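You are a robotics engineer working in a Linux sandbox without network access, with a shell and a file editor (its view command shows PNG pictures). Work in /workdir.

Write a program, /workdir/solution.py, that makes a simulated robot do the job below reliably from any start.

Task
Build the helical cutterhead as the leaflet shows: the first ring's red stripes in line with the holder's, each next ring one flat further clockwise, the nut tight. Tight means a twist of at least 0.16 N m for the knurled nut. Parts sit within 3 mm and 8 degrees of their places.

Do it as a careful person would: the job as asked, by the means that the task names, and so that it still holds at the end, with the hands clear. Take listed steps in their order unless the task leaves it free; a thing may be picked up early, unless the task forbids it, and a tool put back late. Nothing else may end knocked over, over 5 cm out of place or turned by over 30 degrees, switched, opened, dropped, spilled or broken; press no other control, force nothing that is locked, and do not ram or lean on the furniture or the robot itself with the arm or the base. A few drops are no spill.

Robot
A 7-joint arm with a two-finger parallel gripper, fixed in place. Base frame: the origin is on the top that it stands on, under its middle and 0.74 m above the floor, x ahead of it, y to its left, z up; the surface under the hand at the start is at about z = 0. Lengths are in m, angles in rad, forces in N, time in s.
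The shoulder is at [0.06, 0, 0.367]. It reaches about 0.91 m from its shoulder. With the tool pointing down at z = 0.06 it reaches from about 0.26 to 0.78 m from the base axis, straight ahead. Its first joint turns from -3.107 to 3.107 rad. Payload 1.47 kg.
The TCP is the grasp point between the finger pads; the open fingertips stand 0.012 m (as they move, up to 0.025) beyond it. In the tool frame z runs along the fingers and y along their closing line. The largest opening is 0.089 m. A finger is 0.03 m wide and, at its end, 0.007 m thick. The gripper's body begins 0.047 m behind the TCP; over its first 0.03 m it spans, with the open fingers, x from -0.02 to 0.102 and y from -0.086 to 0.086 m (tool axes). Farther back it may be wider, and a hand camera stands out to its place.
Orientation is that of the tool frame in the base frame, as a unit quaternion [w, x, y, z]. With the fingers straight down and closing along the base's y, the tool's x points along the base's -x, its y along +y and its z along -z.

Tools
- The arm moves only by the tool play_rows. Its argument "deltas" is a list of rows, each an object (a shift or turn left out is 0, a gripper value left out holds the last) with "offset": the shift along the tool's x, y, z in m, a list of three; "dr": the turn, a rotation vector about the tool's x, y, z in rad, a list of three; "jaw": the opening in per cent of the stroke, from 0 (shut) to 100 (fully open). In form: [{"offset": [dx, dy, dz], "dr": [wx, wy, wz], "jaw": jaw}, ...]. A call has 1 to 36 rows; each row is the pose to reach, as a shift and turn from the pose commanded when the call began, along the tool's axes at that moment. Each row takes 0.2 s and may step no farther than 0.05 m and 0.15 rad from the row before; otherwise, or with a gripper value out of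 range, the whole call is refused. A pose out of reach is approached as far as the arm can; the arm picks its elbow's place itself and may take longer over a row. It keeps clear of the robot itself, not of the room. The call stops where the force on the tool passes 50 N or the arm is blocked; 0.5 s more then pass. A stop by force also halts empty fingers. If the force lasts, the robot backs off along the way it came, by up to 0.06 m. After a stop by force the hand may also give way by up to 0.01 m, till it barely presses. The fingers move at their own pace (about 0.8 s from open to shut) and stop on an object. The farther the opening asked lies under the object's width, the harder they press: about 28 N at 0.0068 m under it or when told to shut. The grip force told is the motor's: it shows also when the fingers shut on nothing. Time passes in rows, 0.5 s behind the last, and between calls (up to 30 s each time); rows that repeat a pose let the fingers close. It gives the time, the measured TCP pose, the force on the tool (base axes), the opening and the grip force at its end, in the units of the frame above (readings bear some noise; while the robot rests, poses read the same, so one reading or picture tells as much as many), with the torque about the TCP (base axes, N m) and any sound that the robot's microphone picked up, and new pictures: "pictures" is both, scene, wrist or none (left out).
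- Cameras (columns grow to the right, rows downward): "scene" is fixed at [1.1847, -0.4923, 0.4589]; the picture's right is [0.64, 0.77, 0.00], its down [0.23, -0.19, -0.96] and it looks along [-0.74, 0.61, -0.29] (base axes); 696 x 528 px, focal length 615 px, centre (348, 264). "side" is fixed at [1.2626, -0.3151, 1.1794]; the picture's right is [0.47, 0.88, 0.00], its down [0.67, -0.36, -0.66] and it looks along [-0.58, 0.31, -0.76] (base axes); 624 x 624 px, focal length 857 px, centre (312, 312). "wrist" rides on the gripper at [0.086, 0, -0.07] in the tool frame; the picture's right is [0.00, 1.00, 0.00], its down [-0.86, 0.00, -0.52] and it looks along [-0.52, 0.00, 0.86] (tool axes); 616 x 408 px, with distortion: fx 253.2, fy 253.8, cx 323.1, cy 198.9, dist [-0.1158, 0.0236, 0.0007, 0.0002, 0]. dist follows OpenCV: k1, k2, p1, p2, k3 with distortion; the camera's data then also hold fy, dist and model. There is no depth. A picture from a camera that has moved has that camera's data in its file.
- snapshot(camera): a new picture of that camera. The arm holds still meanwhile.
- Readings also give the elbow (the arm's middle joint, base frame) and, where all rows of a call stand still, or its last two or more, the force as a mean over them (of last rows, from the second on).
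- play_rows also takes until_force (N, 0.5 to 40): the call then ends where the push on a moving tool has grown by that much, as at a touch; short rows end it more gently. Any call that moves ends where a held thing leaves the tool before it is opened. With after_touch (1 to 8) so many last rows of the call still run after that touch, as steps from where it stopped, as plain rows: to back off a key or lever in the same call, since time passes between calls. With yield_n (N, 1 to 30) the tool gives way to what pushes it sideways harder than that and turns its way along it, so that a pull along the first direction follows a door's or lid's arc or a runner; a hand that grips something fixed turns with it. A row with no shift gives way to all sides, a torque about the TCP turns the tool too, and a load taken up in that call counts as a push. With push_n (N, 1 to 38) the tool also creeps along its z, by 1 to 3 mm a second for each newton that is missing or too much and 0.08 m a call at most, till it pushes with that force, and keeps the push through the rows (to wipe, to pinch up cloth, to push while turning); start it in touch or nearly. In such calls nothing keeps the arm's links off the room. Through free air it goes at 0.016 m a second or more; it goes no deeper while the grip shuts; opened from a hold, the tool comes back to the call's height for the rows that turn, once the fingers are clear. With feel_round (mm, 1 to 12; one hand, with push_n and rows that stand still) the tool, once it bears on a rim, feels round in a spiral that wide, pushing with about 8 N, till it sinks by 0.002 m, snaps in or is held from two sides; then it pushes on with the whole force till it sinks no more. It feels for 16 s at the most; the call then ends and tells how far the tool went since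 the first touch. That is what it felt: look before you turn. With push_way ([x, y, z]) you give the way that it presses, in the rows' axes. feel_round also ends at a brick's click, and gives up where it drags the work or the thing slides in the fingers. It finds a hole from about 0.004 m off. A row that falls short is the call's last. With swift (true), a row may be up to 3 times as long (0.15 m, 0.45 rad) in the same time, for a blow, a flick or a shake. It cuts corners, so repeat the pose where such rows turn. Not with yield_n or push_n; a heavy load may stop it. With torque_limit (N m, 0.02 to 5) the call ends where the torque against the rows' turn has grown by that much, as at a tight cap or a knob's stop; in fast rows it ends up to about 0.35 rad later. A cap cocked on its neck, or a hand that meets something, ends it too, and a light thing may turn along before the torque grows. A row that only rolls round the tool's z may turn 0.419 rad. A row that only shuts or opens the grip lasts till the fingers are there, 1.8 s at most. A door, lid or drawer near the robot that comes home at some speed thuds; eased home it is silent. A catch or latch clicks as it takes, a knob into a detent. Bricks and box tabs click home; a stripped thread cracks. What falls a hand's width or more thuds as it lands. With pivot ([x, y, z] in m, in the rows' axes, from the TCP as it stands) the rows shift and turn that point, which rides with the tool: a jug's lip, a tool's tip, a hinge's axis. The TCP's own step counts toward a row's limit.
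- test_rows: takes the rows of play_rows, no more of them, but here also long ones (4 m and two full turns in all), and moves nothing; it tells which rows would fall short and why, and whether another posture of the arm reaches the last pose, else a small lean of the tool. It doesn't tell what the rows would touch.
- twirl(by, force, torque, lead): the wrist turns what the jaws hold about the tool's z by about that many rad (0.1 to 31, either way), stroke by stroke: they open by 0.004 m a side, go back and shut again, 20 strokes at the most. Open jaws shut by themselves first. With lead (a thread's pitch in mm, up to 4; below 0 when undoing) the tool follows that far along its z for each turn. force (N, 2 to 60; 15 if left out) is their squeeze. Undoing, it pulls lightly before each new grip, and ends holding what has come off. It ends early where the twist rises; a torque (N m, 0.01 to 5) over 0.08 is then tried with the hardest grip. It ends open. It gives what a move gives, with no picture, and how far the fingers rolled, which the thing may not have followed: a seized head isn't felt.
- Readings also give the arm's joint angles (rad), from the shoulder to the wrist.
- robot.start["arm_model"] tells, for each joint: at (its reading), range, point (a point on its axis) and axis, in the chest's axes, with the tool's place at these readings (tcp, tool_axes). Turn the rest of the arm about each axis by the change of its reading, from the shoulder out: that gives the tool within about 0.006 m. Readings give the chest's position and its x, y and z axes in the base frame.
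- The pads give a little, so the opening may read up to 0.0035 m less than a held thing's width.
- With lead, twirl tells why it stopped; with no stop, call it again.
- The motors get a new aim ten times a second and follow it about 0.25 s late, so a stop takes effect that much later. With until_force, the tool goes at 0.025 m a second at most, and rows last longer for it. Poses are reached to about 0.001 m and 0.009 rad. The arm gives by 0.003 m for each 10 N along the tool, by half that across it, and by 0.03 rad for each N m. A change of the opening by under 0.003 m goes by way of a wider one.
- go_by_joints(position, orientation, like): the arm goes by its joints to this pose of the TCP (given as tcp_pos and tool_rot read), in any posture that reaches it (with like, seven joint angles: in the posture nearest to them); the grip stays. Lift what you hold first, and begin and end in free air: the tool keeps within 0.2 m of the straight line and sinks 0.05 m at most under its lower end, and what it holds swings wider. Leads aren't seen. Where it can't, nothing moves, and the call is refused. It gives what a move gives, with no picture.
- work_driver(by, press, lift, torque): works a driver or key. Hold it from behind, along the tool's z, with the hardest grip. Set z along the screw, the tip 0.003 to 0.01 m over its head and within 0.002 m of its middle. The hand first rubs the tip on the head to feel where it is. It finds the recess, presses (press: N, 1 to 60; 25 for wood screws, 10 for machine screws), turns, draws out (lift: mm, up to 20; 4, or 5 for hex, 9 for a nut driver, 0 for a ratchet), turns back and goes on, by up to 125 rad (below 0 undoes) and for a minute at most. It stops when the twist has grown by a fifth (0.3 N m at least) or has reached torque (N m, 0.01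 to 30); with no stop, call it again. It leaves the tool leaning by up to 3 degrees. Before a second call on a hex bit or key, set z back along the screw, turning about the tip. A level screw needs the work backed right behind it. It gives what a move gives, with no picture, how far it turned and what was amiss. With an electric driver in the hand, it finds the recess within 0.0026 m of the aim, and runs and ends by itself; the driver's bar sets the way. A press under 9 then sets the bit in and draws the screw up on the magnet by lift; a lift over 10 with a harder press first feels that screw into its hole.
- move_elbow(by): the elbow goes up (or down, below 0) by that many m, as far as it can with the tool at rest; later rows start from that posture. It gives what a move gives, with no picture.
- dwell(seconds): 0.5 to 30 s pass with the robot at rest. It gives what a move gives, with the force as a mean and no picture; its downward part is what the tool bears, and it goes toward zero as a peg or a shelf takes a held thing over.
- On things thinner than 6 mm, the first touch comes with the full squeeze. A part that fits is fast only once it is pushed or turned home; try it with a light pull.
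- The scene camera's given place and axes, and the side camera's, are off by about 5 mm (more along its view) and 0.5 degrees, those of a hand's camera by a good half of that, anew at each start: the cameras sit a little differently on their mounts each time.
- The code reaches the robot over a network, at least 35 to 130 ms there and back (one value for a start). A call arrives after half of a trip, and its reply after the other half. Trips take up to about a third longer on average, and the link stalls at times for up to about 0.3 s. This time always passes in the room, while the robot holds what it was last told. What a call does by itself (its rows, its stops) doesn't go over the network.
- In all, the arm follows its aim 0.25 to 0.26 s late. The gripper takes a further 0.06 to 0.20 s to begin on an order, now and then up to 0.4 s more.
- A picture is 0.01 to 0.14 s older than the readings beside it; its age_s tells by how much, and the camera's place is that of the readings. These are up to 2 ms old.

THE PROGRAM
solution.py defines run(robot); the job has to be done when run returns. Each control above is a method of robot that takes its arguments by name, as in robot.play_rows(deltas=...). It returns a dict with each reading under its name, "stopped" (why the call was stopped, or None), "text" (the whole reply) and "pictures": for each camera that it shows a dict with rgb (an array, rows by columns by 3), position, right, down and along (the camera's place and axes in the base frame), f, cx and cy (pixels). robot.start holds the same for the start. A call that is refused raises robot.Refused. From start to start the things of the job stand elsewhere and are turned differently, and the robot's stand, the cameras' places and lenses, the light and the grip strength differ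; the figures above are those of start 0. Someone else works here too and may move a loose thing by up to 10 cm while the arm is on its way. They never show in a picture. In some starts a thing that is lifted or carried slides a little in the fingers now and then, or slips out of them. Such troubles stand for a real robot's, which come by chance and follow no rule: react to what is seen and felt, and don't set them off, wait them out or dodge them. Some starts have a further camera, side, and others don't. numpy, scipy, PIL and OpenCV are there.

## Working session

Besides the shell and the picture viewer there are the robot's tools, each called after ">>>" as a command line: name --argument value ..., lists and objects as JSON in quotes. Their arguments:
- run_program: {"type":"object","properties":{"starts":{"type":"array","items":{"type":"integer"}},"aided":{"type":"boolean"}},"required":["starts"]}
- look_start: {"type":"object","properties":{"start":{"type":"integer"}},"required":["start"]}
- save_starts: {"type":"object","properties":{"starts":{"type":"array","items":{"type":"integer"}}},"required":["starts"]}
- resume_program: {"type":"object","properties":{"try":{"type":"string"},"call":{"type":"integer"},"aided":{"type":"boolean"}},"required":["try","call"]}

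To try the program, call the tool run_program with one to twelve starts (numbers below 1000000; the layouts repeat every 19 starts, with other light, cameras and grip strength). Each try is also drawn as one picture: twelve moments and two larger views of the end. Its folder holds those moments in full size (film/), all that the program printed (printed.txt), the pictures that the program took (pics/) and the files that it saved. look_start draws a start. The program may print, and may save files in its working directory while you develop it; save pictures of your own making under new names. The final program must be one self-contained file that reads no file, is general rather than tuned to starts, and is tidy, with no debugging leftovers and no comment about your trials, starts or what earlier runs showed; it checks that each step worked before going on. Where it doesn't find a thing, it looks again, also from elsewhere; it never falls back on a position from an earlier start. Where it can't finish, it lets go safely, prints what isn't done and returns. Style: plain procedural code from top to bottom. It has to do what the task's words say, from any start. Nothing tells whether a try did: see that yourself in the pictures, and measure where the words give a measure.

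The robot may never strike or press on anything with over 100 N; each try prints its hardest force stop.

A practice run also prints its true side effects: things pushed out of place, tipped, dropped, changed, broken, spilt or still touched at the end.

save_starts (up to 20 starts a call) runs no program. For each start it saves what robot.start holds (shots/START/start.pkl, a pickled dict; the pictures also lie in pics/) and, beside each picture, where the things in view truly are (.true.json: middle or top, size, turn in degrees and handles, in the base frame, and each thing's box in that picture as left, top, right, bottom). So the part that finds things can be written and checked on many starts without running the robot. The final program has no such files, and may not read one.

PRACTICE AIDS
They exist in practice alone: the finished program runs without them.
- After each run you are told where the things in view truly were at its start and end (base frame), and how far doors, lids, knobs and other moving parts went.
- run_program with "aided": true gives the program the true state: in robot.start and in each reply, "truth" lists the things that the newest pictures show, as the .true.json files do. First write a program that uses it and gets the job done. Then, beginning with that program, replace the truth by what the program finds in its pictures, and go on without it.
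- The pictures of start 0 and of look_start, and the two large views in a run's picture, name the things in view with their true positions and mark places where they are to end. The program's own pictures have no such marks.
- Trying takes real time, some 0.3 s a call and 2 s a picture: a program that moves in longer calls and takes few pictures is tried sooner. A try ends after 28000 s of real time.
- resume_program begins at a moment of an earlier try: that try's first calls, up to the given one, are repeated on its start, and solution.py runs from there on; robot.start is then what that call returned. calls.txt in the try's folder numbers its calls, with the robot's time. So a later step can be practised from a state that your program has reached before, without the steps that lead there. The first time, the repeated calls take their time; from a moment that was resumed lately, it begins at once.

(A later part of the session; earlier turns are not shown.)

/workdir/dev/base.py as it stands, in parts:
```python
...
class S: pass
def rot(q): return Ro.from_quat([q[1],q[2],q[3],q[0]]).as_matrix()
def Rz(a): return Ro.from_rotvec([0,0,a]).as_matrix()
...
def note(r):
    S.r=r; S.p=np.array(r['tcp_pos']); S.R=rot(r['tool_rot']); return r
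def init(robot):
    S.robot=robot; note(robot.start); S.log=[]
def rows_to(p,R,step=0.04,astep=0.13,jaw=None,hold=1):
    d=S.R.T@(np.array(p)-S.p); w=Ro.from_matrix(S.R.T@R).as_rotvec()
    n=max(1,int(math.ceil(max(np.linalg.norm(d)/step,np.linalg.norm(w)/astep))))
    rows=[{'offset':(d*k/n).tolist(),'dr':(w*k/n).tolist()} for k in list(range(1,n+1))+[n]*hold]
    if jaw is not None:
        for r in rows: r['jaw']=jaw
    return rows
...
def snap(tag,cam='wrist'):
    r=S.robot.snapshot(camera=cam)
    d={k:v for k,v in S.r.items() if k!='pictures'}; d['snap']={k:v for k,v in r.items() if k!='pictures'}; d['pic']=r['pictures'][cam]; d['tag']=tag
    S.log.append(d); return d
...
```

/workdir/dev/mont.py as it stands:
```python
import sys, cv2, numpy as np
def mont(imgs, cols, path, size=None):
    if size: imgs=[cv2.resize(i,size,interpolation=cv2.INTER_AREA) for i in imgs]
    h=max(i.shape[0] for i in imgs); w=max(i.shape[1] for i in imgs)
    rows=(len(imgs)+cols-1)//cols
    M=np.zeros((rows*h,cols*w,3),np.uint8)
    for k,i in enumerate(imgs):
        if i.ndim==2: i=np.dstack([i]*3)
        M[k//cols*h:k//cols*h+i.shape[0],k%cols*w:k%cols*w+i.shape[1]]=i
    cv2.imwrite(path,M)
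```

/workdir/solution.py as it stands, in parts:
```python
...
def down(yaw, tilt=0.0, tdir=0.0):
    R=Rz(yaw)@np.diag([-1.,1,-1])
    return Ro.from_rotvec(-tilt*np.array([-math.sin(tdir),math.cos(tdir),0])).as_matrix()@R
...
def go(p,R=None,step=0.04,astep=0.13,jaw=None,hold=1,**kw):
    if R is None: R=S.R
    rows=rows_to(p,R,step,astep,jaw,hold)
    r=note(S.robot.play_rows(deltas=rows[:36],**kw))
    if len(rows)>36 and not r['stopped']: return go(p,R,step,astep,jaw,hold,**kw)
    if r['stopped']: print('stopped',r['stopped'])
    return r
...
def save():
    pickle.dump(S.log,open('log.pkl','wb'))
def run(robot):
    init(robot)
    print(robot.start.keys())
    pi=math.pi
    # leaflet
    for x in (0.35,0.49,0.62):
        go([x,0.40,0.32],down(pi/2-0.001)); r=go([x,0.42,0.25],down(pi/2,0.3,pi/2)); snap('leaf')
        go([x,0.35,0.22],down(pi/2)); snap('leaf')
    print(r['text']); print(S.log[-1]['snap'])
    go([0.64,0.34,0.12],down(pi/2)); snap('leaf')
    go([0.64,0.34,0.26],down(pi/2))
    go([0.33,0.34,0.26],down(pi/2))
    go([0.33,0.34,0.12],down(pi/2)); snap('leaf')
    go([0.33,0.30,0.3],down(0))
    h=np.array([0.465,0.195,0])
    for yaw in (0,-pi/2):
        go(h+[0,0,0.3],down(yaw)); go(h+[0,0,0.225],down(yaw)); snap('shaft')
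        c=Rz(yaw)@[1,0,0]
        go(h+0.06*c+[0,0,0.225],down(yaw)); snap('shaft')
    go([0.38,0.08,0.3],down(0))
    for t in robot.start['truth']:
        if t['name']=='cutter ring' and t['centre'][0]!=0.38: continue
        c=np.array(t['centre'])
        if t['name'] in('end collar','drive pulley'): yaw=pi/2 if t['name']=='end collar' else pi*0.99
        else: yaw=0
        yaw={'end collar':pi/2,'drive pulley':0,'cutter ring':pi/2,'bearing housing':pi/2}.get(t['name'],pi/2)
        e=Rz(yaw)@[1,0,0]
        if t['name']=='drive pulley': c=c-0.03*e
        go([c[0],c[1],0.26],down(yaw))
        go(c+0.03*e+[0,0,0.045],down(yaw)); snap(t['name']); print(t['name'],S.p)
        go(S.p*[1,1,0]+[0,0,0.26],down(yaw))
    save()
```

```bash
cd /workdir; sed -i 's/h=np.array(\[0.465,0.195,0\])/h=np.array([0.493,0.18,0])/; s/0.225\]/0.235]/g' solution.py; python3 - <<'E'
s=open('/workdir/solution.py').read()
s=s.replace("for t in robot.start['truth']:","T=robot.start['truth']; print(T)\n    T=T['things'] if isinstance(T,dict) else T\n    seen=set()\n    for t in T:\n        if t['name'] in seen or t['name']=='leaflet': continue\n        seen.add(t['name'])")
s=s.replace("        if t['name']=='cutter ring' and t['centre'][0]!=0.38: continue\n","")
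s=s.replace("    save()\n","    save()\n").replace("        if t['name']=='drive pulley': c=c-0.03*e\n","        if t['name']=='drive pulley': c=c-0.06*e\n")
s=s.replace("go([x,0.42,0.25],down(pi/2,0.3,pi/2))","go([x,0.41,0.26],down(pi/2,0.3,pi/2))").replace("go([x,0.35,0.22],down(pi/2))","go([x,0.35,0.24],down(pi/2))")
s=s.replace("go(c+0.03*e+[0,0,0.045],down(yaw))","go(c+0.02*e+[0,0,0.045],down(yaw))")
open('/workdir/solution.py','w').write(s)
E
```

```text
(no output)
```

>>> run_program --starts '[0]' --aided true

```text
start 0: the program ran to its end; ended at 61 s after 57 calls; force stops 0; side effects: none; picture: runs/003_start0/film.png
truly, at the start (base frame, m): cutter ring middle [0.38, 0.081, 0.008], turned -29.0 degrees; cutter ring middle [0.332, 0.167, 0.008], turned -96.0 degrees; cutter ring middle [0.229, 0.101, 0.008], turned 144.0 degrees; cutter ring middle [0.52, 0.292, 0.008], turned -138.0 degrees; cutter ring middle [0.253, 0.191, 0.008], turned 3.0 degrees; cutter ring middle [0.205, 0.288, 0.008], turned 5.0 degrees; cutter ring middle [0.298, 0.272, 0.008], turned 162.0 degrees; end collar middle [0.376, 0.282, 0.005], turned -32.0 degrees; ball bearing middle [0.602, 0.108, 0.005], turned 82.0 degrees; bearing housing middle [0.468, 0.05, 0.007], turned -29.0 degrees; drive pulley middle [0.796, 0.052, 0.012], turned -35.0 degrees; knurled nut middle [0.707, 0.16, 0.007], turned 96.0 degrees
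truly, at the end (base frame, m): cutter ring middle [0.38, 0.081, 0.008], turned -29.0 degrees; cutter ring middle [0.332, 0.167, 0.008], turned -96.0 degrees; cutter ring middle [0.229, 0.101, 0.008], turned 144.0 degrees; cutter ring middle [0.52, 0.292, 0.008], turned -138.0 degrees; cutter ring middle [0.253, 0.191, 0.008], turned 3.0 degrees; cutter ring middle [0.205, 0.288, 0.008], turned 5.0 degrees; cutter ring middle [0.298, 0.272, 0.008], turned 162.0 degrees; end collar middle [0.376, 0.282, 0.005], turned -32.0 degrees; ball bearing middle [0.602, 0.108, 0.005], turned 82.0 degrees; bearing housing middle [0.468, 0.05, 0.007], turned -29.0 degrees; drive pulley middle [0.796, 0.052, 0.012], turned -35.0 degrees; knurled nut middle [0.707, 0.16, 0.007], turned 96.0 degrees
t_top_z': [0.0, 0.01]}, {'name': 'bearing housing', 'centre': [0.468, 0.05, 0.007], 'size': [0.052, 0.052, 0.014], 'yaw': -29.0, 'tilt': 0, 'foot_top_z': [0.0, 0.014]}, {'name': 'drive pulley', 'centre': [0.796, 0.052, 0.012], 'size': [0.049, 0.049, 0.024], 'yaw': -35.0, 'tilt': 0, 'foot_top_z': [0.0, 0.024]}, {'name': 'knurled nut', 'centre': [0.707, 0.16, 0.007], 'size': [0.029, 0.029, 0.013], 'yaw': 96.0, 'tilt': 0, 'foot_top_z': [0.0, 0.013]}, {'name': 'leaflet', 'centre': [0.481, 0.452, 0.133], 'size': [0.42, 0.193, 0.265], 'yaw': 2.0, 'tilt': 0, 'foot_top_z': [0.0, 0.265]}]}
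[{'name': 'cutter ring', 'centre': [0.38, 0.081, 0.008], 'size': [0.052, 0.052, 0.015], 'yaw': -29.0, 'tilt': 0, 'foot_top_z': [0.0, 0.015]}, {'name': 'cutter ring', 'centre': [0.332, 0.167, 0.008], 'size': [0.052, 0.052, 0.015], 'yaw': -96.0, 'tilt': 0, 'foot_top_z': [0.0, 0.015]}, {'name': 'cutter ring', 'centre': [0.229, 0.101, 0.008], 'size': [0.052, 0.052, 0.015], 'yaw': 144.0, 'tilt': 0, 'foot_top_z': [0.0, 0.015]}, {'name': 'cutter ring', 'centre': [0.52, 0.292, 0.008], 'size': [0.052, 0.052, 0.015], 'yaw': -138.0, 'tilt': 0, 'foot_top_z': [0.0, 0.015]}, {'name': 'cutter ring', 'centre': [0.253, 0.191, 0.008], 'size': [0.052, 0.052, 0.015], 'yaw': 3.0, 'tilt': 0, 'foot_top_z': [0.0, 0.015]}, {'name': 'cutter ring', 'centre': [0.205, 0.288, 0.008], 'size': [0.052, 0.052, 0.015], 'yaw': 5.0, 'tilt': 0, 'foot_top_z': [0.0, 0.015]}, {'name': 'cutter ring', 'centre': [0.298, 0.272, 0.008], 'size': [0.052, 0.052, 0.015], 'yaw': 162.0, 'tilt': 0, 'foot_top_z': [0.0, 0.015]}, {'name': 'end collar', 'centre': [0.376, 0.282, 0.005], 'size': [0.043, 0.043, 0.01], 'yaw': -32.0, 'tilt': 0, 'foot_top_z': [0.0, 0.01]}, {'name': 'ball bearing', 'centre': [0.602, 0.108, 0.005], 'size': [0.034, 0.034, 0.01], 'yaw': 82.0, 'tilt': 0, 'foot_top_z': [0.0, 0.01]}, {'name': 'bearing housing', 'centre': [0.468, 0.05, 0.007], 'size': [0.052, 0.052, 0.014], 'yaw': -29.0, 'tilt': 0, 'foot_top_z': [0.0, 0.014]}, {'name': 'drive pulley', 'centre': [0.796, 0.052, 0.012], 'size': [0.049, 0.049, 0.024], 'yaw': -35.0, 'tilt': 0, 'foot_top_z': [0.0, 0.024]}, {'name': 'knurled nut', 'centre': [0.707, 0.16, 0.007], 'size': [0.029, 0.029, 0.013], 'yaw': 96.0, 'tilt': 0, 'foot_top_z': [0.0, 0.013]}]
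cutter ring [0.3783 0.0819 0.2668]
end collar [0.3764 0.289  0.1642]
ball bearing [0.3887 0.2788 0.2602]
bearing housing [0.3893 0.2756 0.2579]
drive pulley [0.7567 0.0518 0.0571]
knurled nut [0.7416 0.0814 0.2576]
```

```bash
cd /workdir/runs/003_start0; ls . pics film; cat calls.txt | cut -c1-250; head -c 5000 printed.txt
```

```text
.:
calls.txt
film
film.png
log.pkl
pics
printed.txt
solution.py

film:
00_0s.png
01_6s.png
02_12s.png
03_20s.png
04_28s.png
05_34s.png
06_34s.png
07_40s.png
08_46s.png
09_53s.png
10_59s.png
11_61s.png

pics:
000_scene.json
000_scene.png
000_side.json
000_side.png
000_wrist.json
000_wrist.png
003_wrist.json
003_wrist.png
006_wrist.json
006_wrist.png
009_wrist.json
009_wrist.png
011_wrist.json
011_wrist.png
014_wrist.json
014_wrist.png
017_wrist.json
017_wrist.png
019_wrist.json
019_wrist.png
023_wrist.json
023_wrist.png
028_wrist.json
028_wrist.png
030_wrist.json
030_wrist.png
034_wrist.json
034_wrist.png
036_wrist.json
036_wrist.png
041_wrist.json
041_wrist.png
046_wrist.json
046_wrist.png
050_wrist.json
050_wrist.png
055_wrist.json
055_wrist.png
060_wrist.json
060_wrist.png
065_wrist.json
065_wrist.png
1 3.4 s play_rows
2 4.8 s play_rows
3 4.8 s snapshot
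4 6.2 s play_rows
5 6.3 s snapshot
6 7.5 s play_rows
7 8.3 s play_rows
8 8.4 s snapshot
9 9.2 s play_rows
10 9.2 s snapshot
11 10.0 s play_rows
12 10.8 s play_rows
13 10.8 s snapshot
14 11.6 s play_rows
15 11.7 s snapshot
16 12.5 s play_rows
17 12.6 s snapshot
18 13.3 s play_rows
19 14.7 s play_rows
20 16.3 s play_rows
21 16.4 s snapshot
22 19.8 s play_rows
23 21.7 s play_rows
24 22.9 s play_rows
25 23.0 s snapshot
26 24.2 s play_rows
27 24.2 s snapshot
28 27.6 s play_rows
29 28.8 s play_rows
30 28.9 s snapshot
31 30.1 s play_rows
32 30.3 s snapshot
33 33.7 s play_rows
34 36.7 s play_rows
35 37.5 s play_rows
36 37.5 s snapshot
37 38.3 s play_rows
38 40.3 s play_rows
39 41.8 s play_rows
40 41.9 s snapshot
41 43.3 s play_rows
42 44.1 s play_rows
43 44.9 s play_rows
44 44.9 s snapshot
45 45.9 s play_rows
46 46.7 s play_rows
47 47.5 s play_rows
48 47.5 s snapshot
49 49.3 s play_rows
50 53.4 s play_rows
51 55.4 s play_rows
52 55.5 s snapshot
53 57.5 s play_rows
54 58.8 s play_rows
55 59.6 s play_rows
56 59.7 s snapshot
57 60.5 s play_rows
dict_keys(['stopped', 'text', 'time_s', 'tcp_pos', 'tool_rot', 'force', 'torque', 'grip_width', 'grasp_force', 'joint angles', 'elbow', 'chest position', 'chest axes', 'truth', 'pictures', 'arm_model'])
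time_s: 10.8
tcp_pos: [0.4086, 0.369, 0.2678]
tool_rot: [-0.001, -0.701, 0.713, 0.0]
force: [0.2, -0.4, -0.2]
torque: [-0.02, -0.01, -0.03]
grip_width: 0.0889
grasp_force: 0.1
joint angles: [2.932, -1.686, -1.108, 1.869, -1.546, 2.046, -3.056]
elbow: [0.3584, -0.0091, 0.3554]
out of reach, approached as far as the arm can: row 1 (row 1: joint 7 at its end (1 is at the shoulder); short by 0.036 m and 0.052 rad)
joints allow a turn about the tool's z of: [6.109, 0.0]
chest position: [0.0, -0.0002, 0.3669]
chest axes: [[1.0, 0.0, 0.0], [0.0, 1.0, 0.0], [0.0, 0.0, 1.0]]
{'stopped': None, 'text': 'taken', 'taken': '', 'truth': [{'name': 'cutter ring', 'centre': [0.38, 0.081, 0.008], 'size': [0.052, 0.052, 0.015], 'yaw': -29.0, 'tilt': 0, 'foot_top_z': [0.0, 0.015]}, {'name': 'cutter ring', 'centre': [0.332, 0.167, 0.008], 'size': [0.052, 0.052, 0.015], 'yaw': -96.0, 'tilt': 0, 'foot_top_z': [0.0, 0.015]}, {'name': 'cutter ring', 'centre': [0.229, 0.101, 0.008], 'size': [0.052, 0.052, 0.015], 'yaw': 144.0, 'tilt': 0, 'foot_top_z': [0.0, 0.015]}, {'name': 'cutter ring', 'centre': [0.52, 0.292, 0.008], 'size': [0.052, 0.052, 0.015], 'yaw': -138.0, 'tilt': 0, 'foot_top_z': [0.0, 0.015]}, {'name': 'cutter ring', 'centre': [0.253, 0.191, 0.008], 'size': [0.052, 0.052, 0.015], 'yaw': 3.0, 'tilt': 0, 'foot_top_z': [0.0, 0.015]}, {'name': 'cutter ring', 'centre': [0.205, 0.288, 0.008], 'size': [0.052, 0.052, 0.015], 'yaw': 5.0, 'tilt': 0, 'foot_top_z': [0.0, 0.015]}, {'name': 'cutter ring', 'centre': [0.298, 0.272, 0.008], 'size': [0.052, 0.052, 0.015], 'yaw': 162.0, 'tilt': 0, 'foot_top_z': [0.0, 0.015]}, {'name': 'end collar', 'centre': [0.376, 0.282, 0.005], 'size': [0.043, 0.043, 0.01], 'yaw': -32.0, 'tilt': 0, 'foot_top_z': [0.0, 0.01]}, {'name': 'ball bearing', 'centre': [0.602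, 0.108, 0.005], 'size': [0.034, 0.034, 0.01], 'yaw': 82.0, 'tilt': 0, 'foot_top_z': [0.0, 0.01]}, {'name': 'bearing housing', 'centre': [0.468, 0.05, 0.007], 'size': [0.052, 0.052, 0.014], 'yaw': -29.0, 'tilt': 0, 'foot_top_z': [0.0, 0.014]}, {'name': 'drive pulley', 'centre': [0.796, 0.052, 0.012], 'size': [0.049, 0.049, 0.024], 'yaw': -35.0, 'tilt': 0, 'foot_top_z': [0.0, 0.024]}, {'name': 'knurled nut', 'centre': [0.707, 0.16, 0.007], 'size': [0.029, 0.029, 0.013], 'yaw': 96.0, 'tilt': 0, 'foot_top_z': [0.0, 0.013]}, {'name': 'leaflet', 'centre': [0.481, 0.452, 0.133], 'size': [0.42, 0.193, 0.265], 'yaw': 2.0, 'tilt': 0, 'foot_top_z': [0.0, 0.265]}]}
[{'name': 'cutter ring', 'centre': [0.38, 0.081, 0.008], 'size': [0.052, 0.052, 0.015], 'yaw': -29.0, 'tilt': 0, 'foot_top_z': [0.0, 0.015]}, {'name': 'cutter ring', 'centre': [0.332, 0.167, 0.008], 'size': [0.052, 0.052, 0.015], 'yaw': -96.0, 'tilt': 0, 'foot_top_z': [0.0, 0.015]}, {'name': 'cutter ring', 'centre': [0.229, 0.101, 0.008], 'size': [0.052, 0.052, 0.015], 'yaw': 144.0, 'tilt': 0, 'foot_top_z': [0.0, 0.015]}, {'name': 'cutter ring', 'centre': [0.52, 0.292, 0.008], 'size': [0.052, 0.052, 0.015], 'yaw': -138.0, 'tilt': 0, 'foot_top_z': [0.0, 0.015]}, {'name': 'cutter ring', 'centre': [0.253, 0.191, 0.008], 'size': [0.052, 0.052, 0.015], 'yaw': 3.0, 'tilt': 0, 'foot_top_z': [0.0, 0.015]}, {'name': 'cutter ring', 'centre': [0.205, 0.288, 0.008], 'size': [0.052, 0.052, 0.015], 'yaw': 5.0, 'tilt': 0, 'foot_top_z': [0.0, 0.015]}, {'name': 'cutter ring', 'centre': [0.298, 0.272, 0.008], 'size': [0.052, 0.052, 0.015], 'yaw': 162.0, 'tilt': 0, 'foot_top_z': [0.0, 0.015]}, {'name': 'end collar', 'centre': [0.376, 0.282, 0.005], 'size': [0.043, 0.043, 0.01], 'yaw': -32.0, 'tilt': 0, 'foot_top_z': [0.0, 0.01]}, {'name':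 'ball bearing', 'centre': [0.602, 0.108, 0.005], 'size': [0.034, 0.034, 0.01], 'yaw': 82.0, 'tilt': 0, 'foot_top_z': [0.0, 0.01]}, {'name': 'bearing housing', 'centre': [0.468, 0.05, 0.007], 'size': [0.052, 0.052, 0.014], 'yaw': -29.0, 'tilt': 0, 'foot_top_z': [0.0, 0.014]}, {'name': 'drive pulley', 'centre': [0.796, 0.052, 0.012], 'size': [0.049, 0.049, 0.024], 'yaw': -35.0, 'tilt': 0, 'foot_top_z': [0.0, 0.024]}, {'name': 'knurled nut', 'centre': [0.707, 0.16, 0.007], 'size': [0.029, 0.029, 0.013], 'yaw': 96.0, 'tilt': 0, 'foot_top_z': [0.0, 0.013]}]
cutter ring [0.3783 0.0819 0.2668]
end collar [0.3764 0.289  0.1642]
ball bearing [0.3887 0.2788 0.2602]
bearing housing [0.3893 0.2756 0.2579]
drive pulley [0.7567 0.0518 0.0571]
knurled nut [0.7416 0.0814 0.2576]
```

View /workdir/runs/003_start0/film.png

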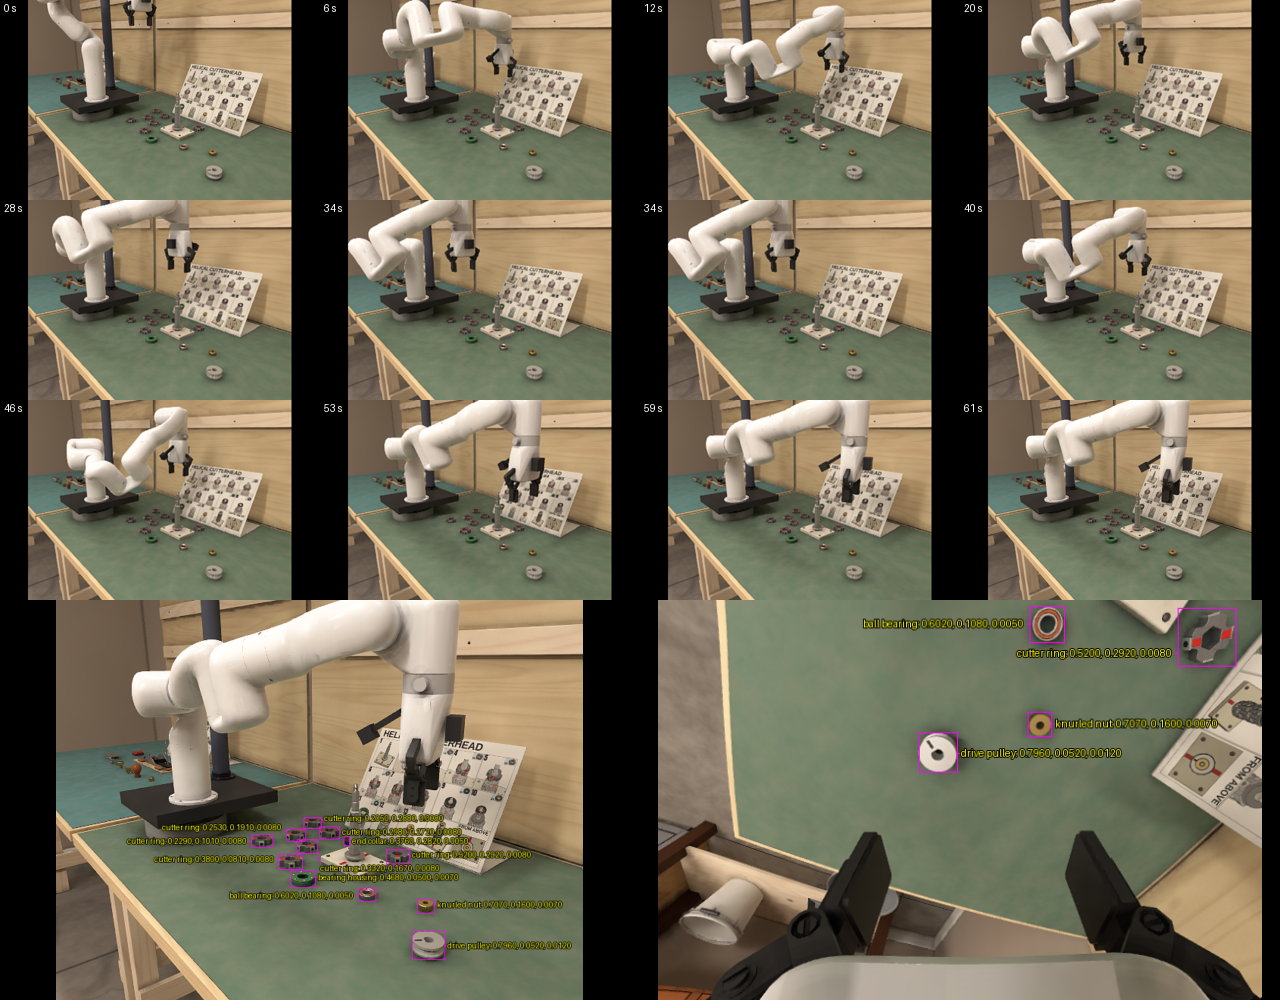

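```bash
cd /workdir; python3 - <<'E'
import sys; sys.path.insert(0,'dev')
from mont import *
import pickle
L=pickle.load(open('runs/003_start0/log.pkl','rb'))
for i,d in enumerate(L): print(i,d['tag'],d['tcp_pos'],d['tool_rot'])
ims=[d['pic']['rgb'][::-1,::-1,::-1].copy() for d in L]
mont([cv2.resize(ims[i],None,fx=1.5,fy=1.5,interpolation=cv2.INTER_CUBIC) for i in (0,1,2,7)],2,'view/a.png')
mont([cv2.resize(ims[i],None,fx=1.5,fy=1.5,interpolation=cv2.INTER_CUBIC) for i in (8,9,10,11)],2,'view/b.png')
E
```

```text
0 leaf [0.3499, 0.4086, 0.2615] [0.106, -0.699, 0.7, 0.107]
1 leaf [0.3502, 0.3501, 0.2387] [-0.001, 0.707, -0.707, 0.001]
2 leaf [0.4077, 0.3695, 0.2686] [-0.001, -0.704, 0.71, 0.0]
3 leaf [0.4086, 0.369, 0.2678] [-0.001, -0.701, 0.713, 0.001]
4 leaf [0.4086, 0.369, 0.2678] [-0.001, -0.701, 0.713, 0.0]
5 leaf [0.4086, 0.369, 0.2678] [-0.001, -0.701, 0.713, 0.0]
6 leaf [0.4098, 0.3679, 0.2663] [-0.001, -0.701, 0.713, 0.0]
7 leaf [0.3297, 0.3389, 0.1189] [-0.001, -0.706, 0.708, 0.001]
8 shaft [0.4936, 0.1797, 0.2342] [0.0, 0.0, 1.0, 0.0]
9 shaft [0.5529, 0.1811, 0.2351] [0.0, 0.0, 1.0, 0.0]
10 shaft [0.4929, 0.1817, 0.235] [-0.001, 0.708, 0.706, -0.001]
11 shaft [0.4933, 0.1187, 0.2336] [0.001, 0.705, 0.709, 0.0]
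12 cutter ring [0.3783, 0.0819, 0.2668] [-0.002, -0.605, 0.796, 0.0]
13 end collar [0.3764, 0.289, 0.1642] [-0.005, -0.702, 0.713, -0.001]
14 ball bearing [0.3887, 0.2788, 0.2602] [0.0, -0.705, 0.709, 0.001]
15 bearing housing [0.3893, 0.2756, 0.2579] [0.001, -0.705, 0.709, 0.002]
16 drive pulley [0.7567, 0.0518, 0.0571] [0.001, 0.002, 1.0, -0.001]
17 knurled nut [0.7416, 0.0814, 0.2576] [0.0, -0.216, 0.976, 0.002]
```

View /workdir/view/a.png

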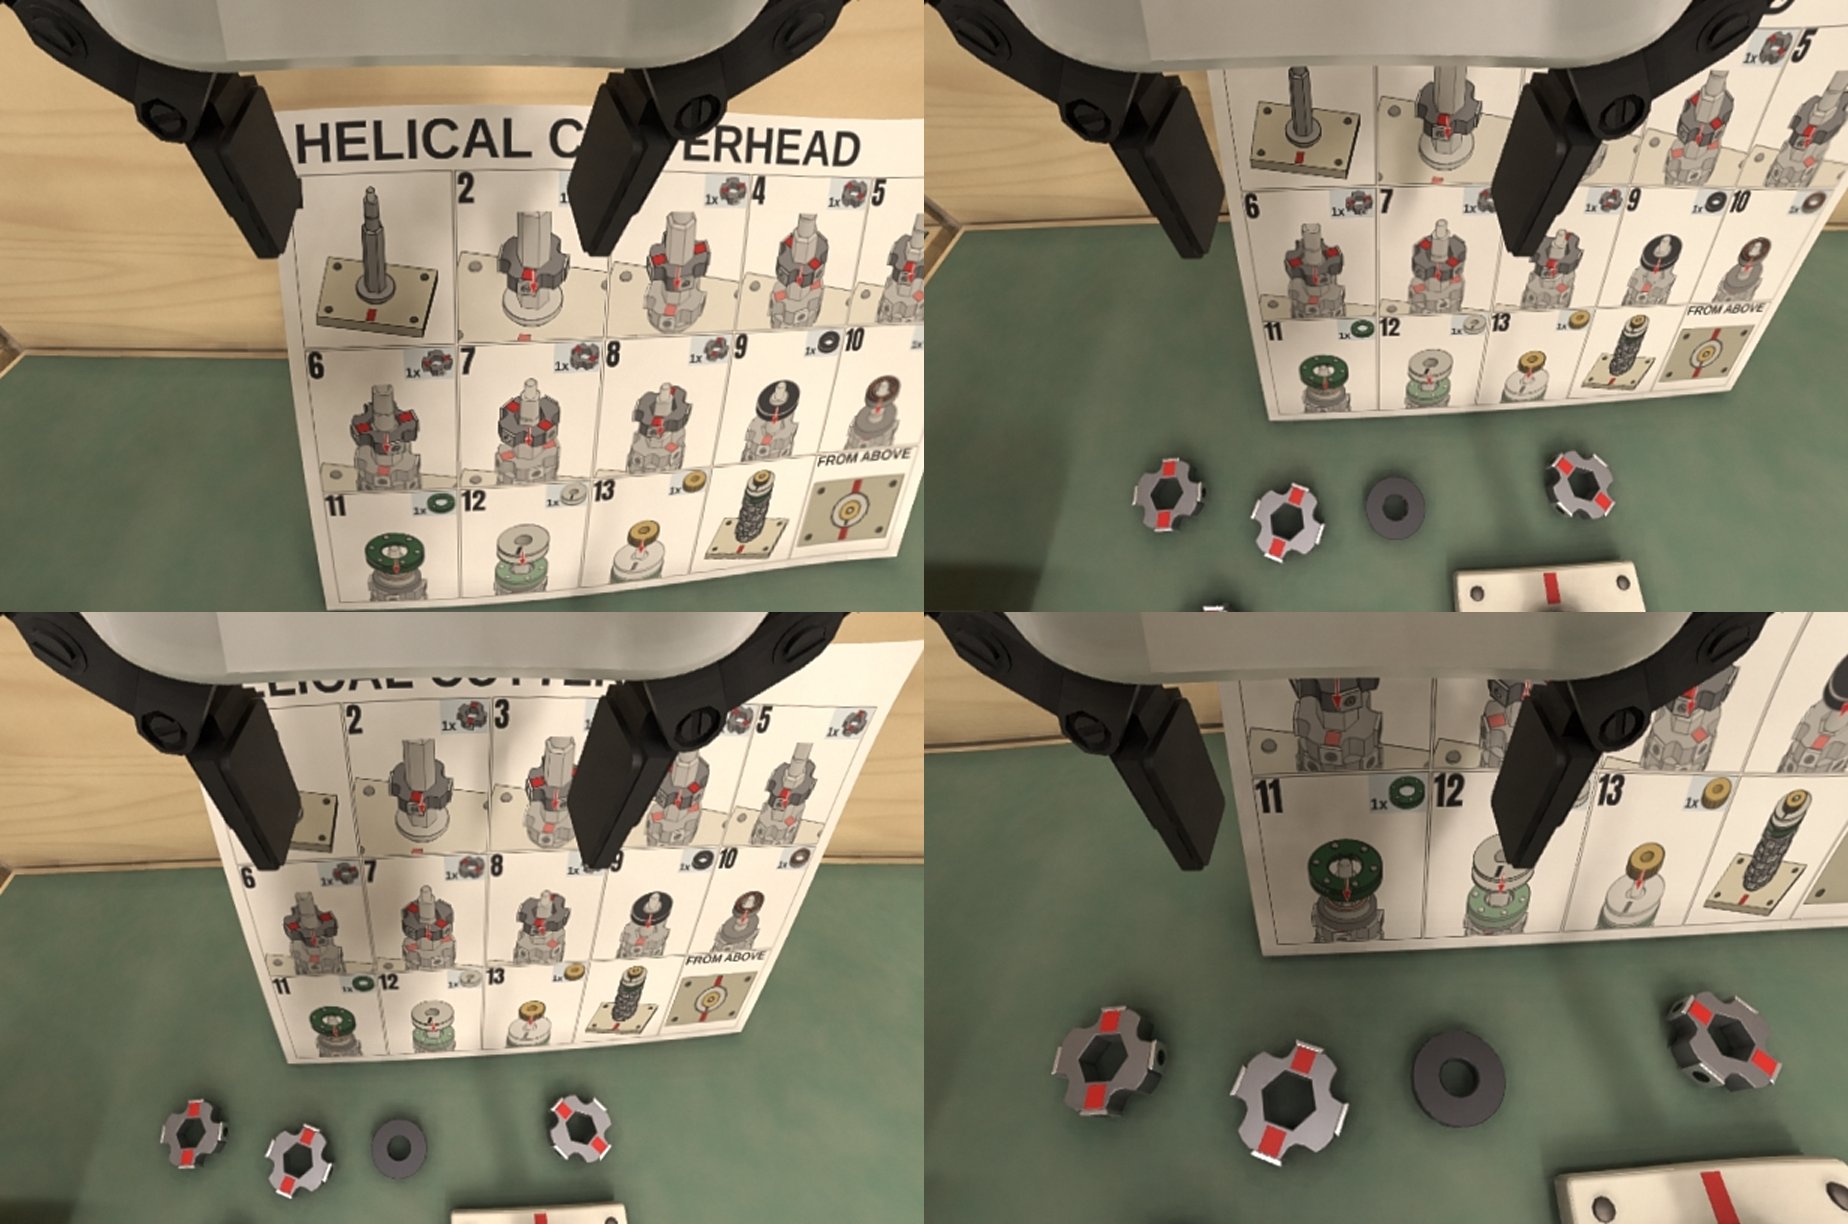

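View /workdir/view/b.png

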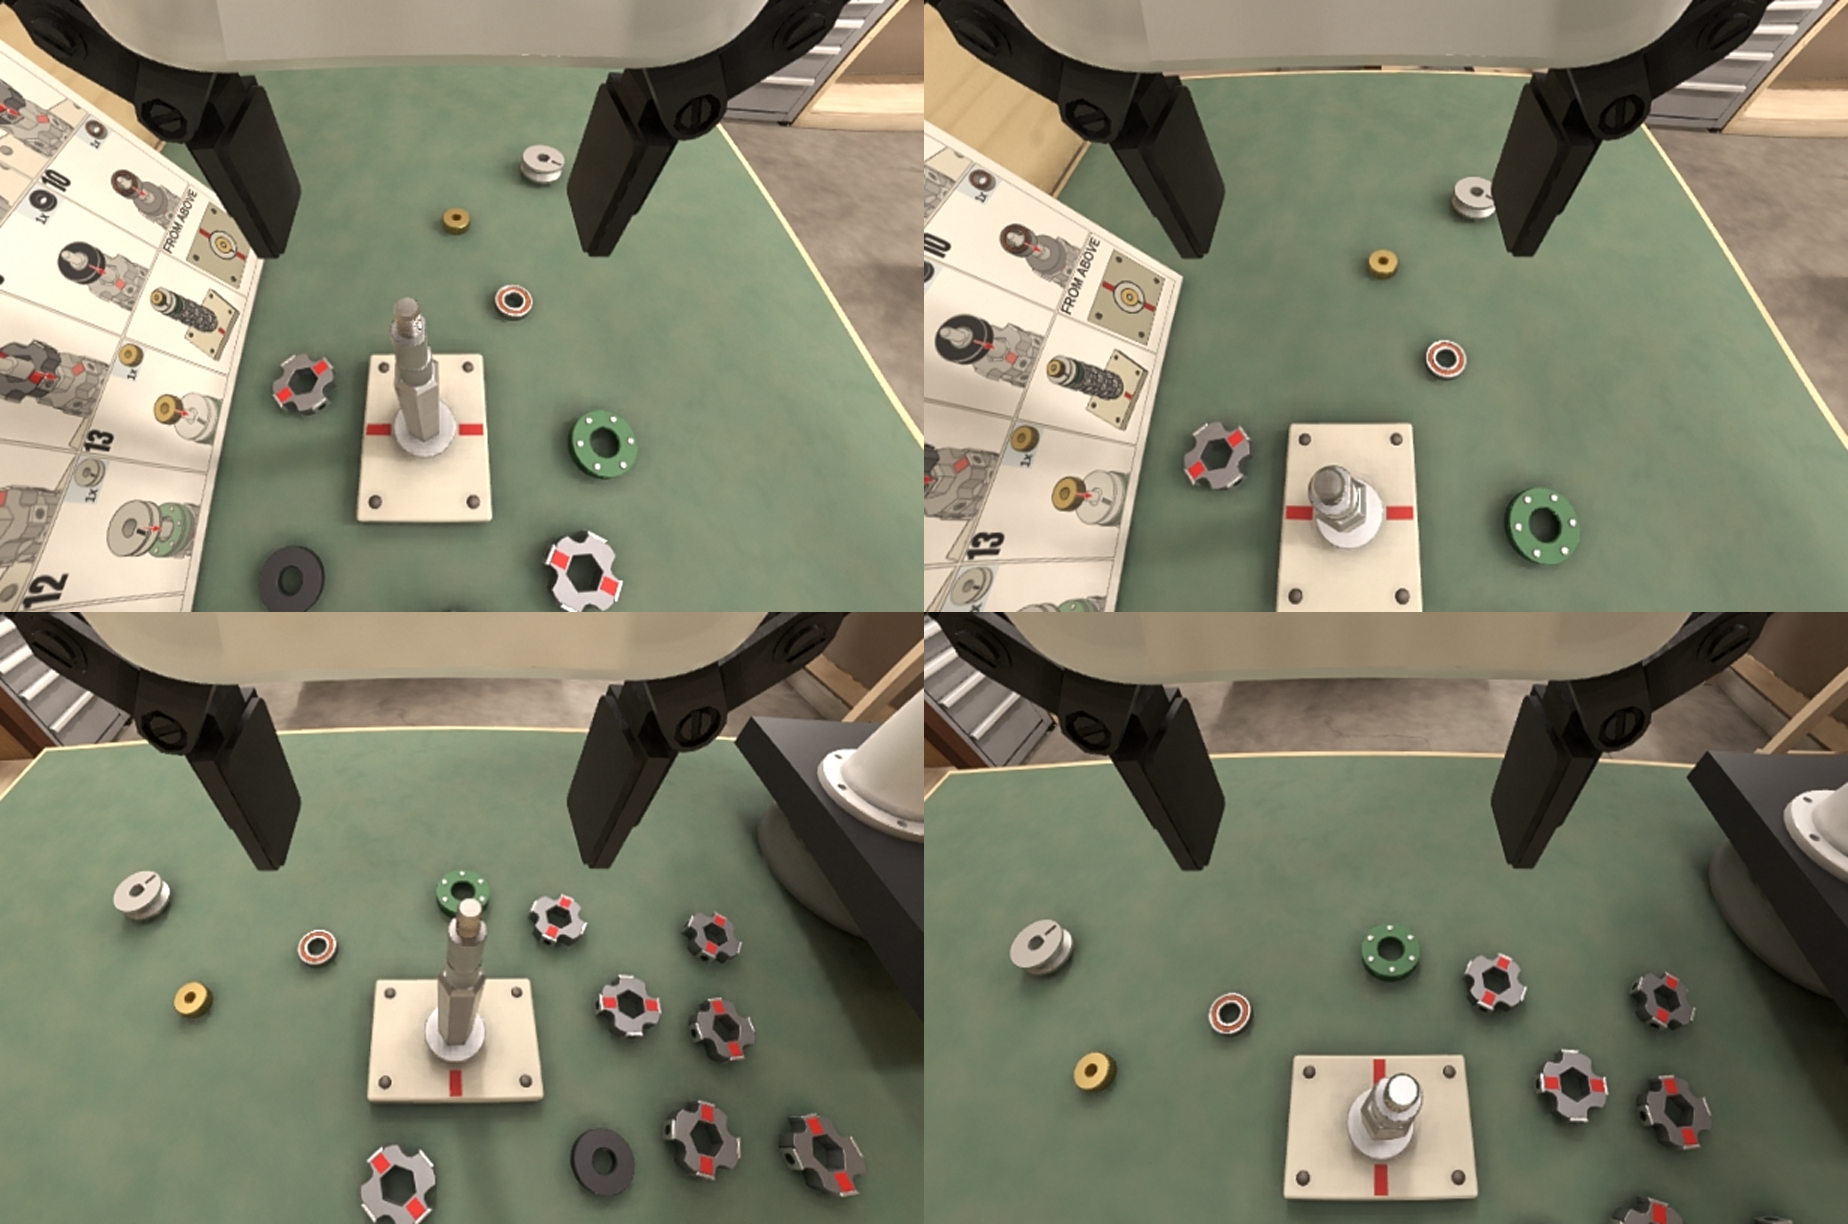

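```bash
cd /workdir; cat > dev/kin.py <<'E'
import numpy as np
from scipy.spatial.transform import Rotation as Ro
def fk(m,q):
    R=np.eye(3); t=np.zeros(3); pts=[]; axs=[]
    for a,p,q0,qq in zip(m['axis'],m['point'],m['at'],q):
        a=np.array(a)/np.linalg.norm(a); p=np.array(p)
        pts.append(R@p+t); axs.append(R@a)
        r=Ro.from_rotvec(a*(qq-q0)).as_matrix()
        t=t+R@(p-r@p); R=R@r
    return R@np.array(m['tcp'])+t, R@np.array(m['tool_axes']).T, np.array(pts), np.array(axs)
E
python3 - <<'E'
import sys; sys.path.insert(0,'dev')
from base import *; from kin import *
L=pickle.load(open('runs/003_start0/log.pkl','rb'))
m=pickle.load(open('shots/0/start.pkl','rb'))['arm_model']
for d in L:
    R=rot(d['tool_rot']); w=d['pic']
    p,Rf,_,_=fk(m,d['joint angles'])
    print(R.T@(w['position']-d['tcp_pos']),R.T@w['along'],R.T@w['right'],w['age_s'], (p+[0,0,.367]-d['tcp_pos'])*1000,Ro.from_matrix(Rf.T@R).as_rotvec())
print(fk(m,[0]*7))
E
```

```text
[ 0.0866 -0.0002 -0.071 ] [-0.5169 -0.0016  0.856 ] [-0.0004  1.      0.0016] 0.031 [-0.1999  0.4778  0.6627] [-0.001   0.0012  0.0008]
[ 0.0869 -0.0004 -0.0708] [-0.517  -0.0022  0.856 ] [-0.0003  1.      0.0024] 0.041 [-0.1148  0.2738  0.2972] [-0.0018 -0.0004  0.0008]
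[ 0.0869 -0.0003 -0.0705] [-0.5175 -0.0005  0.8557] [-0.0003  1.      0.0004] 0.036 [-0.2761  0.5466 -0.1157] [0.0004 0.0013 0.0006]
[ 0.0872 -0.0001 -0.0705] [-0.5165 -0.0022  0.8563] [-0.0003  0.9999  0.0022] 0.026 [-0.0787 -0.1092  0.3565] [-0.0012 -0.0001 -0.0009]
[ 0.0873 -0.0002 -0.0704] [-0.5177 -0.0009  0.8557] [-0.0004  1.      0.0008] 0.016 [-0.0787 -0.1092  0.3565] [ 0.0002  0.0013 -0.0009]
[ 0.0873 -0.0002 -0.0704] [-0.5177 -0.0009  0.8557] [-0.0004  1.      0.0008] 0.03 [-0.0787 -0.1092  0.3565] [ 0.0002  0.0013 -0.0009]
[ 0.0869 -0.0001 -0.0704] [-0.5178 -0.0008  0.8555] [-0.0004  1.      0.0007] 0.043 [-0.7499  0.3801 -0.1888] [ 0.0004 -0.      0.0015]
[ 0.0871 -0.0004 -0.071 ] [-0.5175 -0.002   0.8557] [0.0002 1.     0.0024] 0.014 [ 0.8345 -0.0744  0.5339] [-0.0017  0.0005 -0.0018]
[ 0.0859 -0.0005 -0.0708] [-0.5175 -0.0005  0.8557] [-0.0005  1.      0.0003] 0.031 [-0.0429  0.6505 -0.0622] [-0.0001 -0.0008 -0.0008]
[ 0.0858 -0.0008 -0.0707] [-0.5176 -0.0004  0.8557] [-0.0005  1.      0.0003] 0.043 [-0.3012  0.6601  0.1033] [-0.0006 -0.0007  0.0009]
[ 0.0855  0.0004 -0.0707] [-0.5172  0.0025  0.8558] [ 0.001   1.     -0.0023] 0.021 [-0.0443 -0.3669  0.175 ] [0.0012 0.0012 0.001 ]
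[ 0.0855  0.0001 -0.0702] [-0.5174 -0.0009  0.8557] [0.0002 1.     0.0012] 0.019 [-0.4808  0.2998 -0.0438] [-0.0016 -0.0004  0.0002]
[ 0.0866 -0.0004 -0.0704] [-0.5172 -0.0021  0.8558] [-0.002   1.      0.0012] 0.043 [ 0.2751  0.2097 -0.0434] [-0.0011  0.0003 -0.0026]
[ 0.087  -0.0001 -0.0708] [-0.5174 -0.002   0.8557] [-0.0009  0.9999  0.0017] 0.046 [ 0.3858 -0.2318 -0.1119] [-0.0003 -0.0003 -0.0021]
[ 0.0871 -0.0004 -0.0706] [-0.5183 -0.0001  0.8552] [0.0013 1.     0.0009] 0.017 [ 0.4168 -0.0739 -0.1745] [0.0004 0.0004 0.0004]
[ 0.0867 -0.0003 -0.071 ] [-0.5164  0.0004  0.8564] [0.0011 1.     0.0002] 0.017 [ 0.5097 -0.1705  0.1481] [ 0.0002 -0.0016 -0.0005]
[ 0.0861 -0.001  -0.0705] [-0.518   0.0001  0.8554] [0.0006 1.     0.0002] 0.025 [-0.364  -0.8487 -0.8484] [-0.0015 -0.0013  0.0007]
[ 0.0864 -0.0002 -0.0706] [-0.5176 -0.0017  0.8555] [-0.0012  1.      0.0013] 0.038 [-0.3503  0.3426  0.5067] [-0.0013 -0.0008 -0.0014]
(array([-0.0409,  0.    ,  0.8824]), array([[-1.    , -0.0001,  0.0002],
       [ 0.0001, -1.    ,  0.    ],
       [ 0.0002,  0.    ,  1.    ]]), array([[ 0.06  ,  0.    ,  0.    ],
       [ 0.06  ,  0.    ,  0.    ],
       [ 0.06  , -0.    ,  0.293 ],
       [ 0.1125, -0.    ,  0.293 ],
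       [ 0.0351, -0.    ,  0.6355],
       [ 0.0351, -0.    ,  0.6355],
       [-0.041 ,  0.    ,  0.7326]]), array([[ 0.    ,  0.    ,  1.    ],
       [ 0.0001,  1.    ,  0.    ],
       [ 0.    , -0.    ,  1.    ],
       [ 0.0001,  1.    , -0.    ],
       [ 0.0001,  0.0001,  1.    ],
       [ 0.0001,  1.    , -0.    ],
       [ 0.0002,  0.    ,  1.    ]]))
```

```bash
cd /workdir; cat >> dev/base.py <<'E'
def hand(psi,tilt=0.0):
    """camera side toward psi; tilt>0 swings the fingertips toward the camera side (camera up)"""
    return Rz(psi)@np.diag([1.,-1,-1])@Ro.from_rotvec([0,tilt,0]).as_matrix()
def quat(R):
    q=Ro.from_matrix(R).as_quat(); return [q[3],q[0],q[1],q[2]]
def fk(q):
    m=S.robot.start['arm_model']
    R=np.eye(3); t=np.zeros(3); pts=[]; axs=[]
    for a,p,q0,qq in zip(m['axis'],m['point'],m['at'],q):
        a=np.array(a)/np.linalg.norm(a); p=np.array(p)
        pts.append(R@p+t); axs.append(R@a)
        r=Ro.from_rotvec(a*(qq-q0)).as_matrix()
        t=t+R@(p-r@p); R=R@r
    c=np.array(S.robot.start['chest position'])
    return R@np.array(m['tcp'])+t+c, R@np.array(m['tool_axes']).T, np.array(pts)+c, np.array(axs)
def wrap(a): return (a+math.pi)%(2*math.pi)-math.pi
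def ik(p,R):
    az=math.atan2(p[1],p[0]-0.06)
    q=np.array([az,0.3,0,1.6,0,1.2,wrap(az-math.atan2(R[1,0],R[0,0]))])
    use=[0,1,3,4,5,6]
    for i in range(80):
        pp,RR,pts,axs=fk(q)
        e=np.r_[p-pp,0.3*Ro.from_matrix(R@RR.T).as_rotvec()]
        if np.linalg.norm(e)<1e-4: return q
        J=np.vstack([np.cross(axs,pp-pts).T,0.3*axs.T])[:,use]
        d=np.linalg.solve(J.T@J+1e-4*np.eye(6),J.T@e)
        q[use]+=d*min(1,0.3/np.abs(d).max())
    return None
def jgo(p,R):
    q=ik(np.array(p,float),R)
    r=note(S.robot.go_by_joints(position=list(map(float,p)),orientation=quat(R),like=q.tolist()))
    print('jgo want',q,'got',r['joint angles'],r['stopped'],S.p-p)
    return r
E
cat dev/base.py > solution.py; cat >> solution.py <<'E'
def test(p,R):
    rows=rows_to(p,R,10,10,hold=0)
    r=S.robot.test_rows(deltas=rows)
    return r
def run(robot):
    init(robot)
    pi=math.pi
    h=np.array([0.492,0.179,0])
    r=jgo([0.4,0.1,0.35],hand(-pi/2)); print(r['text'])
    print(test([0.3,0.0,0.02],hand(0)))
    print(test([0.18,0.0,0.02],hand(0)))
    print(test([0.9,0.0,0.02],hand(0)))
    # shaft from the sides
    for psi in (-pi/2,0,pi/2):
        e=Rz(psi)@[1,0,0]
        jgo(h+[0,0,0.3],hand(psi))
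        go(h+[0,0,0.225],hand(psi)); snap('shaft')
        go(h+[0,0,0.19],hand(psi)); snap('shaft')
        if psi<1:
            go(h+[0,0,0.26],hand(psi))
            go(h+0.03*e+[0,0,0.26],hand(psi,-0.8))
            go(h+0.03*e+[0,0,0.2],hand(psi,-0.8)); snap('shaft side')
            go(h+0.05*e+[0,0,0.14],hand(psi,-0.8)); snap('shaft side')
        go(S.p*[1,1,0]+[0,0,0.3]); print(S.r['joint angles'])
    seen=set()
    for t in robot.start['truth']:
        if t['name'] in seen or t['name']=='leaflet': continue
        seen.add(t['name'])
        c=np.array(t['centre']); psi=-pi/2
        if t['name']=='end collar': psi=2.7
        if t['name']=='drive pulley': psi=0
        tilt=0.3 if t['name']=='drive pulley' else 0
        e=Rz(psi)@[1,0,0]
        jgo([c[0]-tilt*0.2,c[1],0.28],hand(psi,tilt))
        go(c-0.05*e+[0,0,0.04],hand(psi,tilt)); snap(t['name'])
        go(c+[0,0,0.025],hand(psi,tilt)); snap(t['name']); print(t['name'],S.p-c,S.r['joint angles'])
        go([c[0]-tilt*0.2,c[1],0.28],hand(psi,tilt))
    jgo([0.4,0.0,0.28],hand(0))
    for tilt in (0,-0.2,-0.4,-0.6):
        for x in (0.28,0.25,0.22,0.19,0.16):
            print(tilt,x,test([x,0.0,0.02],hand(0,tilt))['text'][:300])
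    save()
E
python3 - <<'E'
s=open('/workdir/solution.py').read()
s=s.replace("go(c-0.05*e+[0,0,0.04],hand(psi,tilt)); snap(t['name'])","go(c-0.025*e+[0,0,0.04],hand(psi,tilt)); snap(t['name'])")
s=s.replace("if t['name']=='end collar': psi=2.7","if t['name']=='end collar': continue")
s=s.replace("psi=-pi/2\n","psi=-1.2\n")
open('/workdir/solution.py','w').write(s)
E
```

```text
(no output)
```

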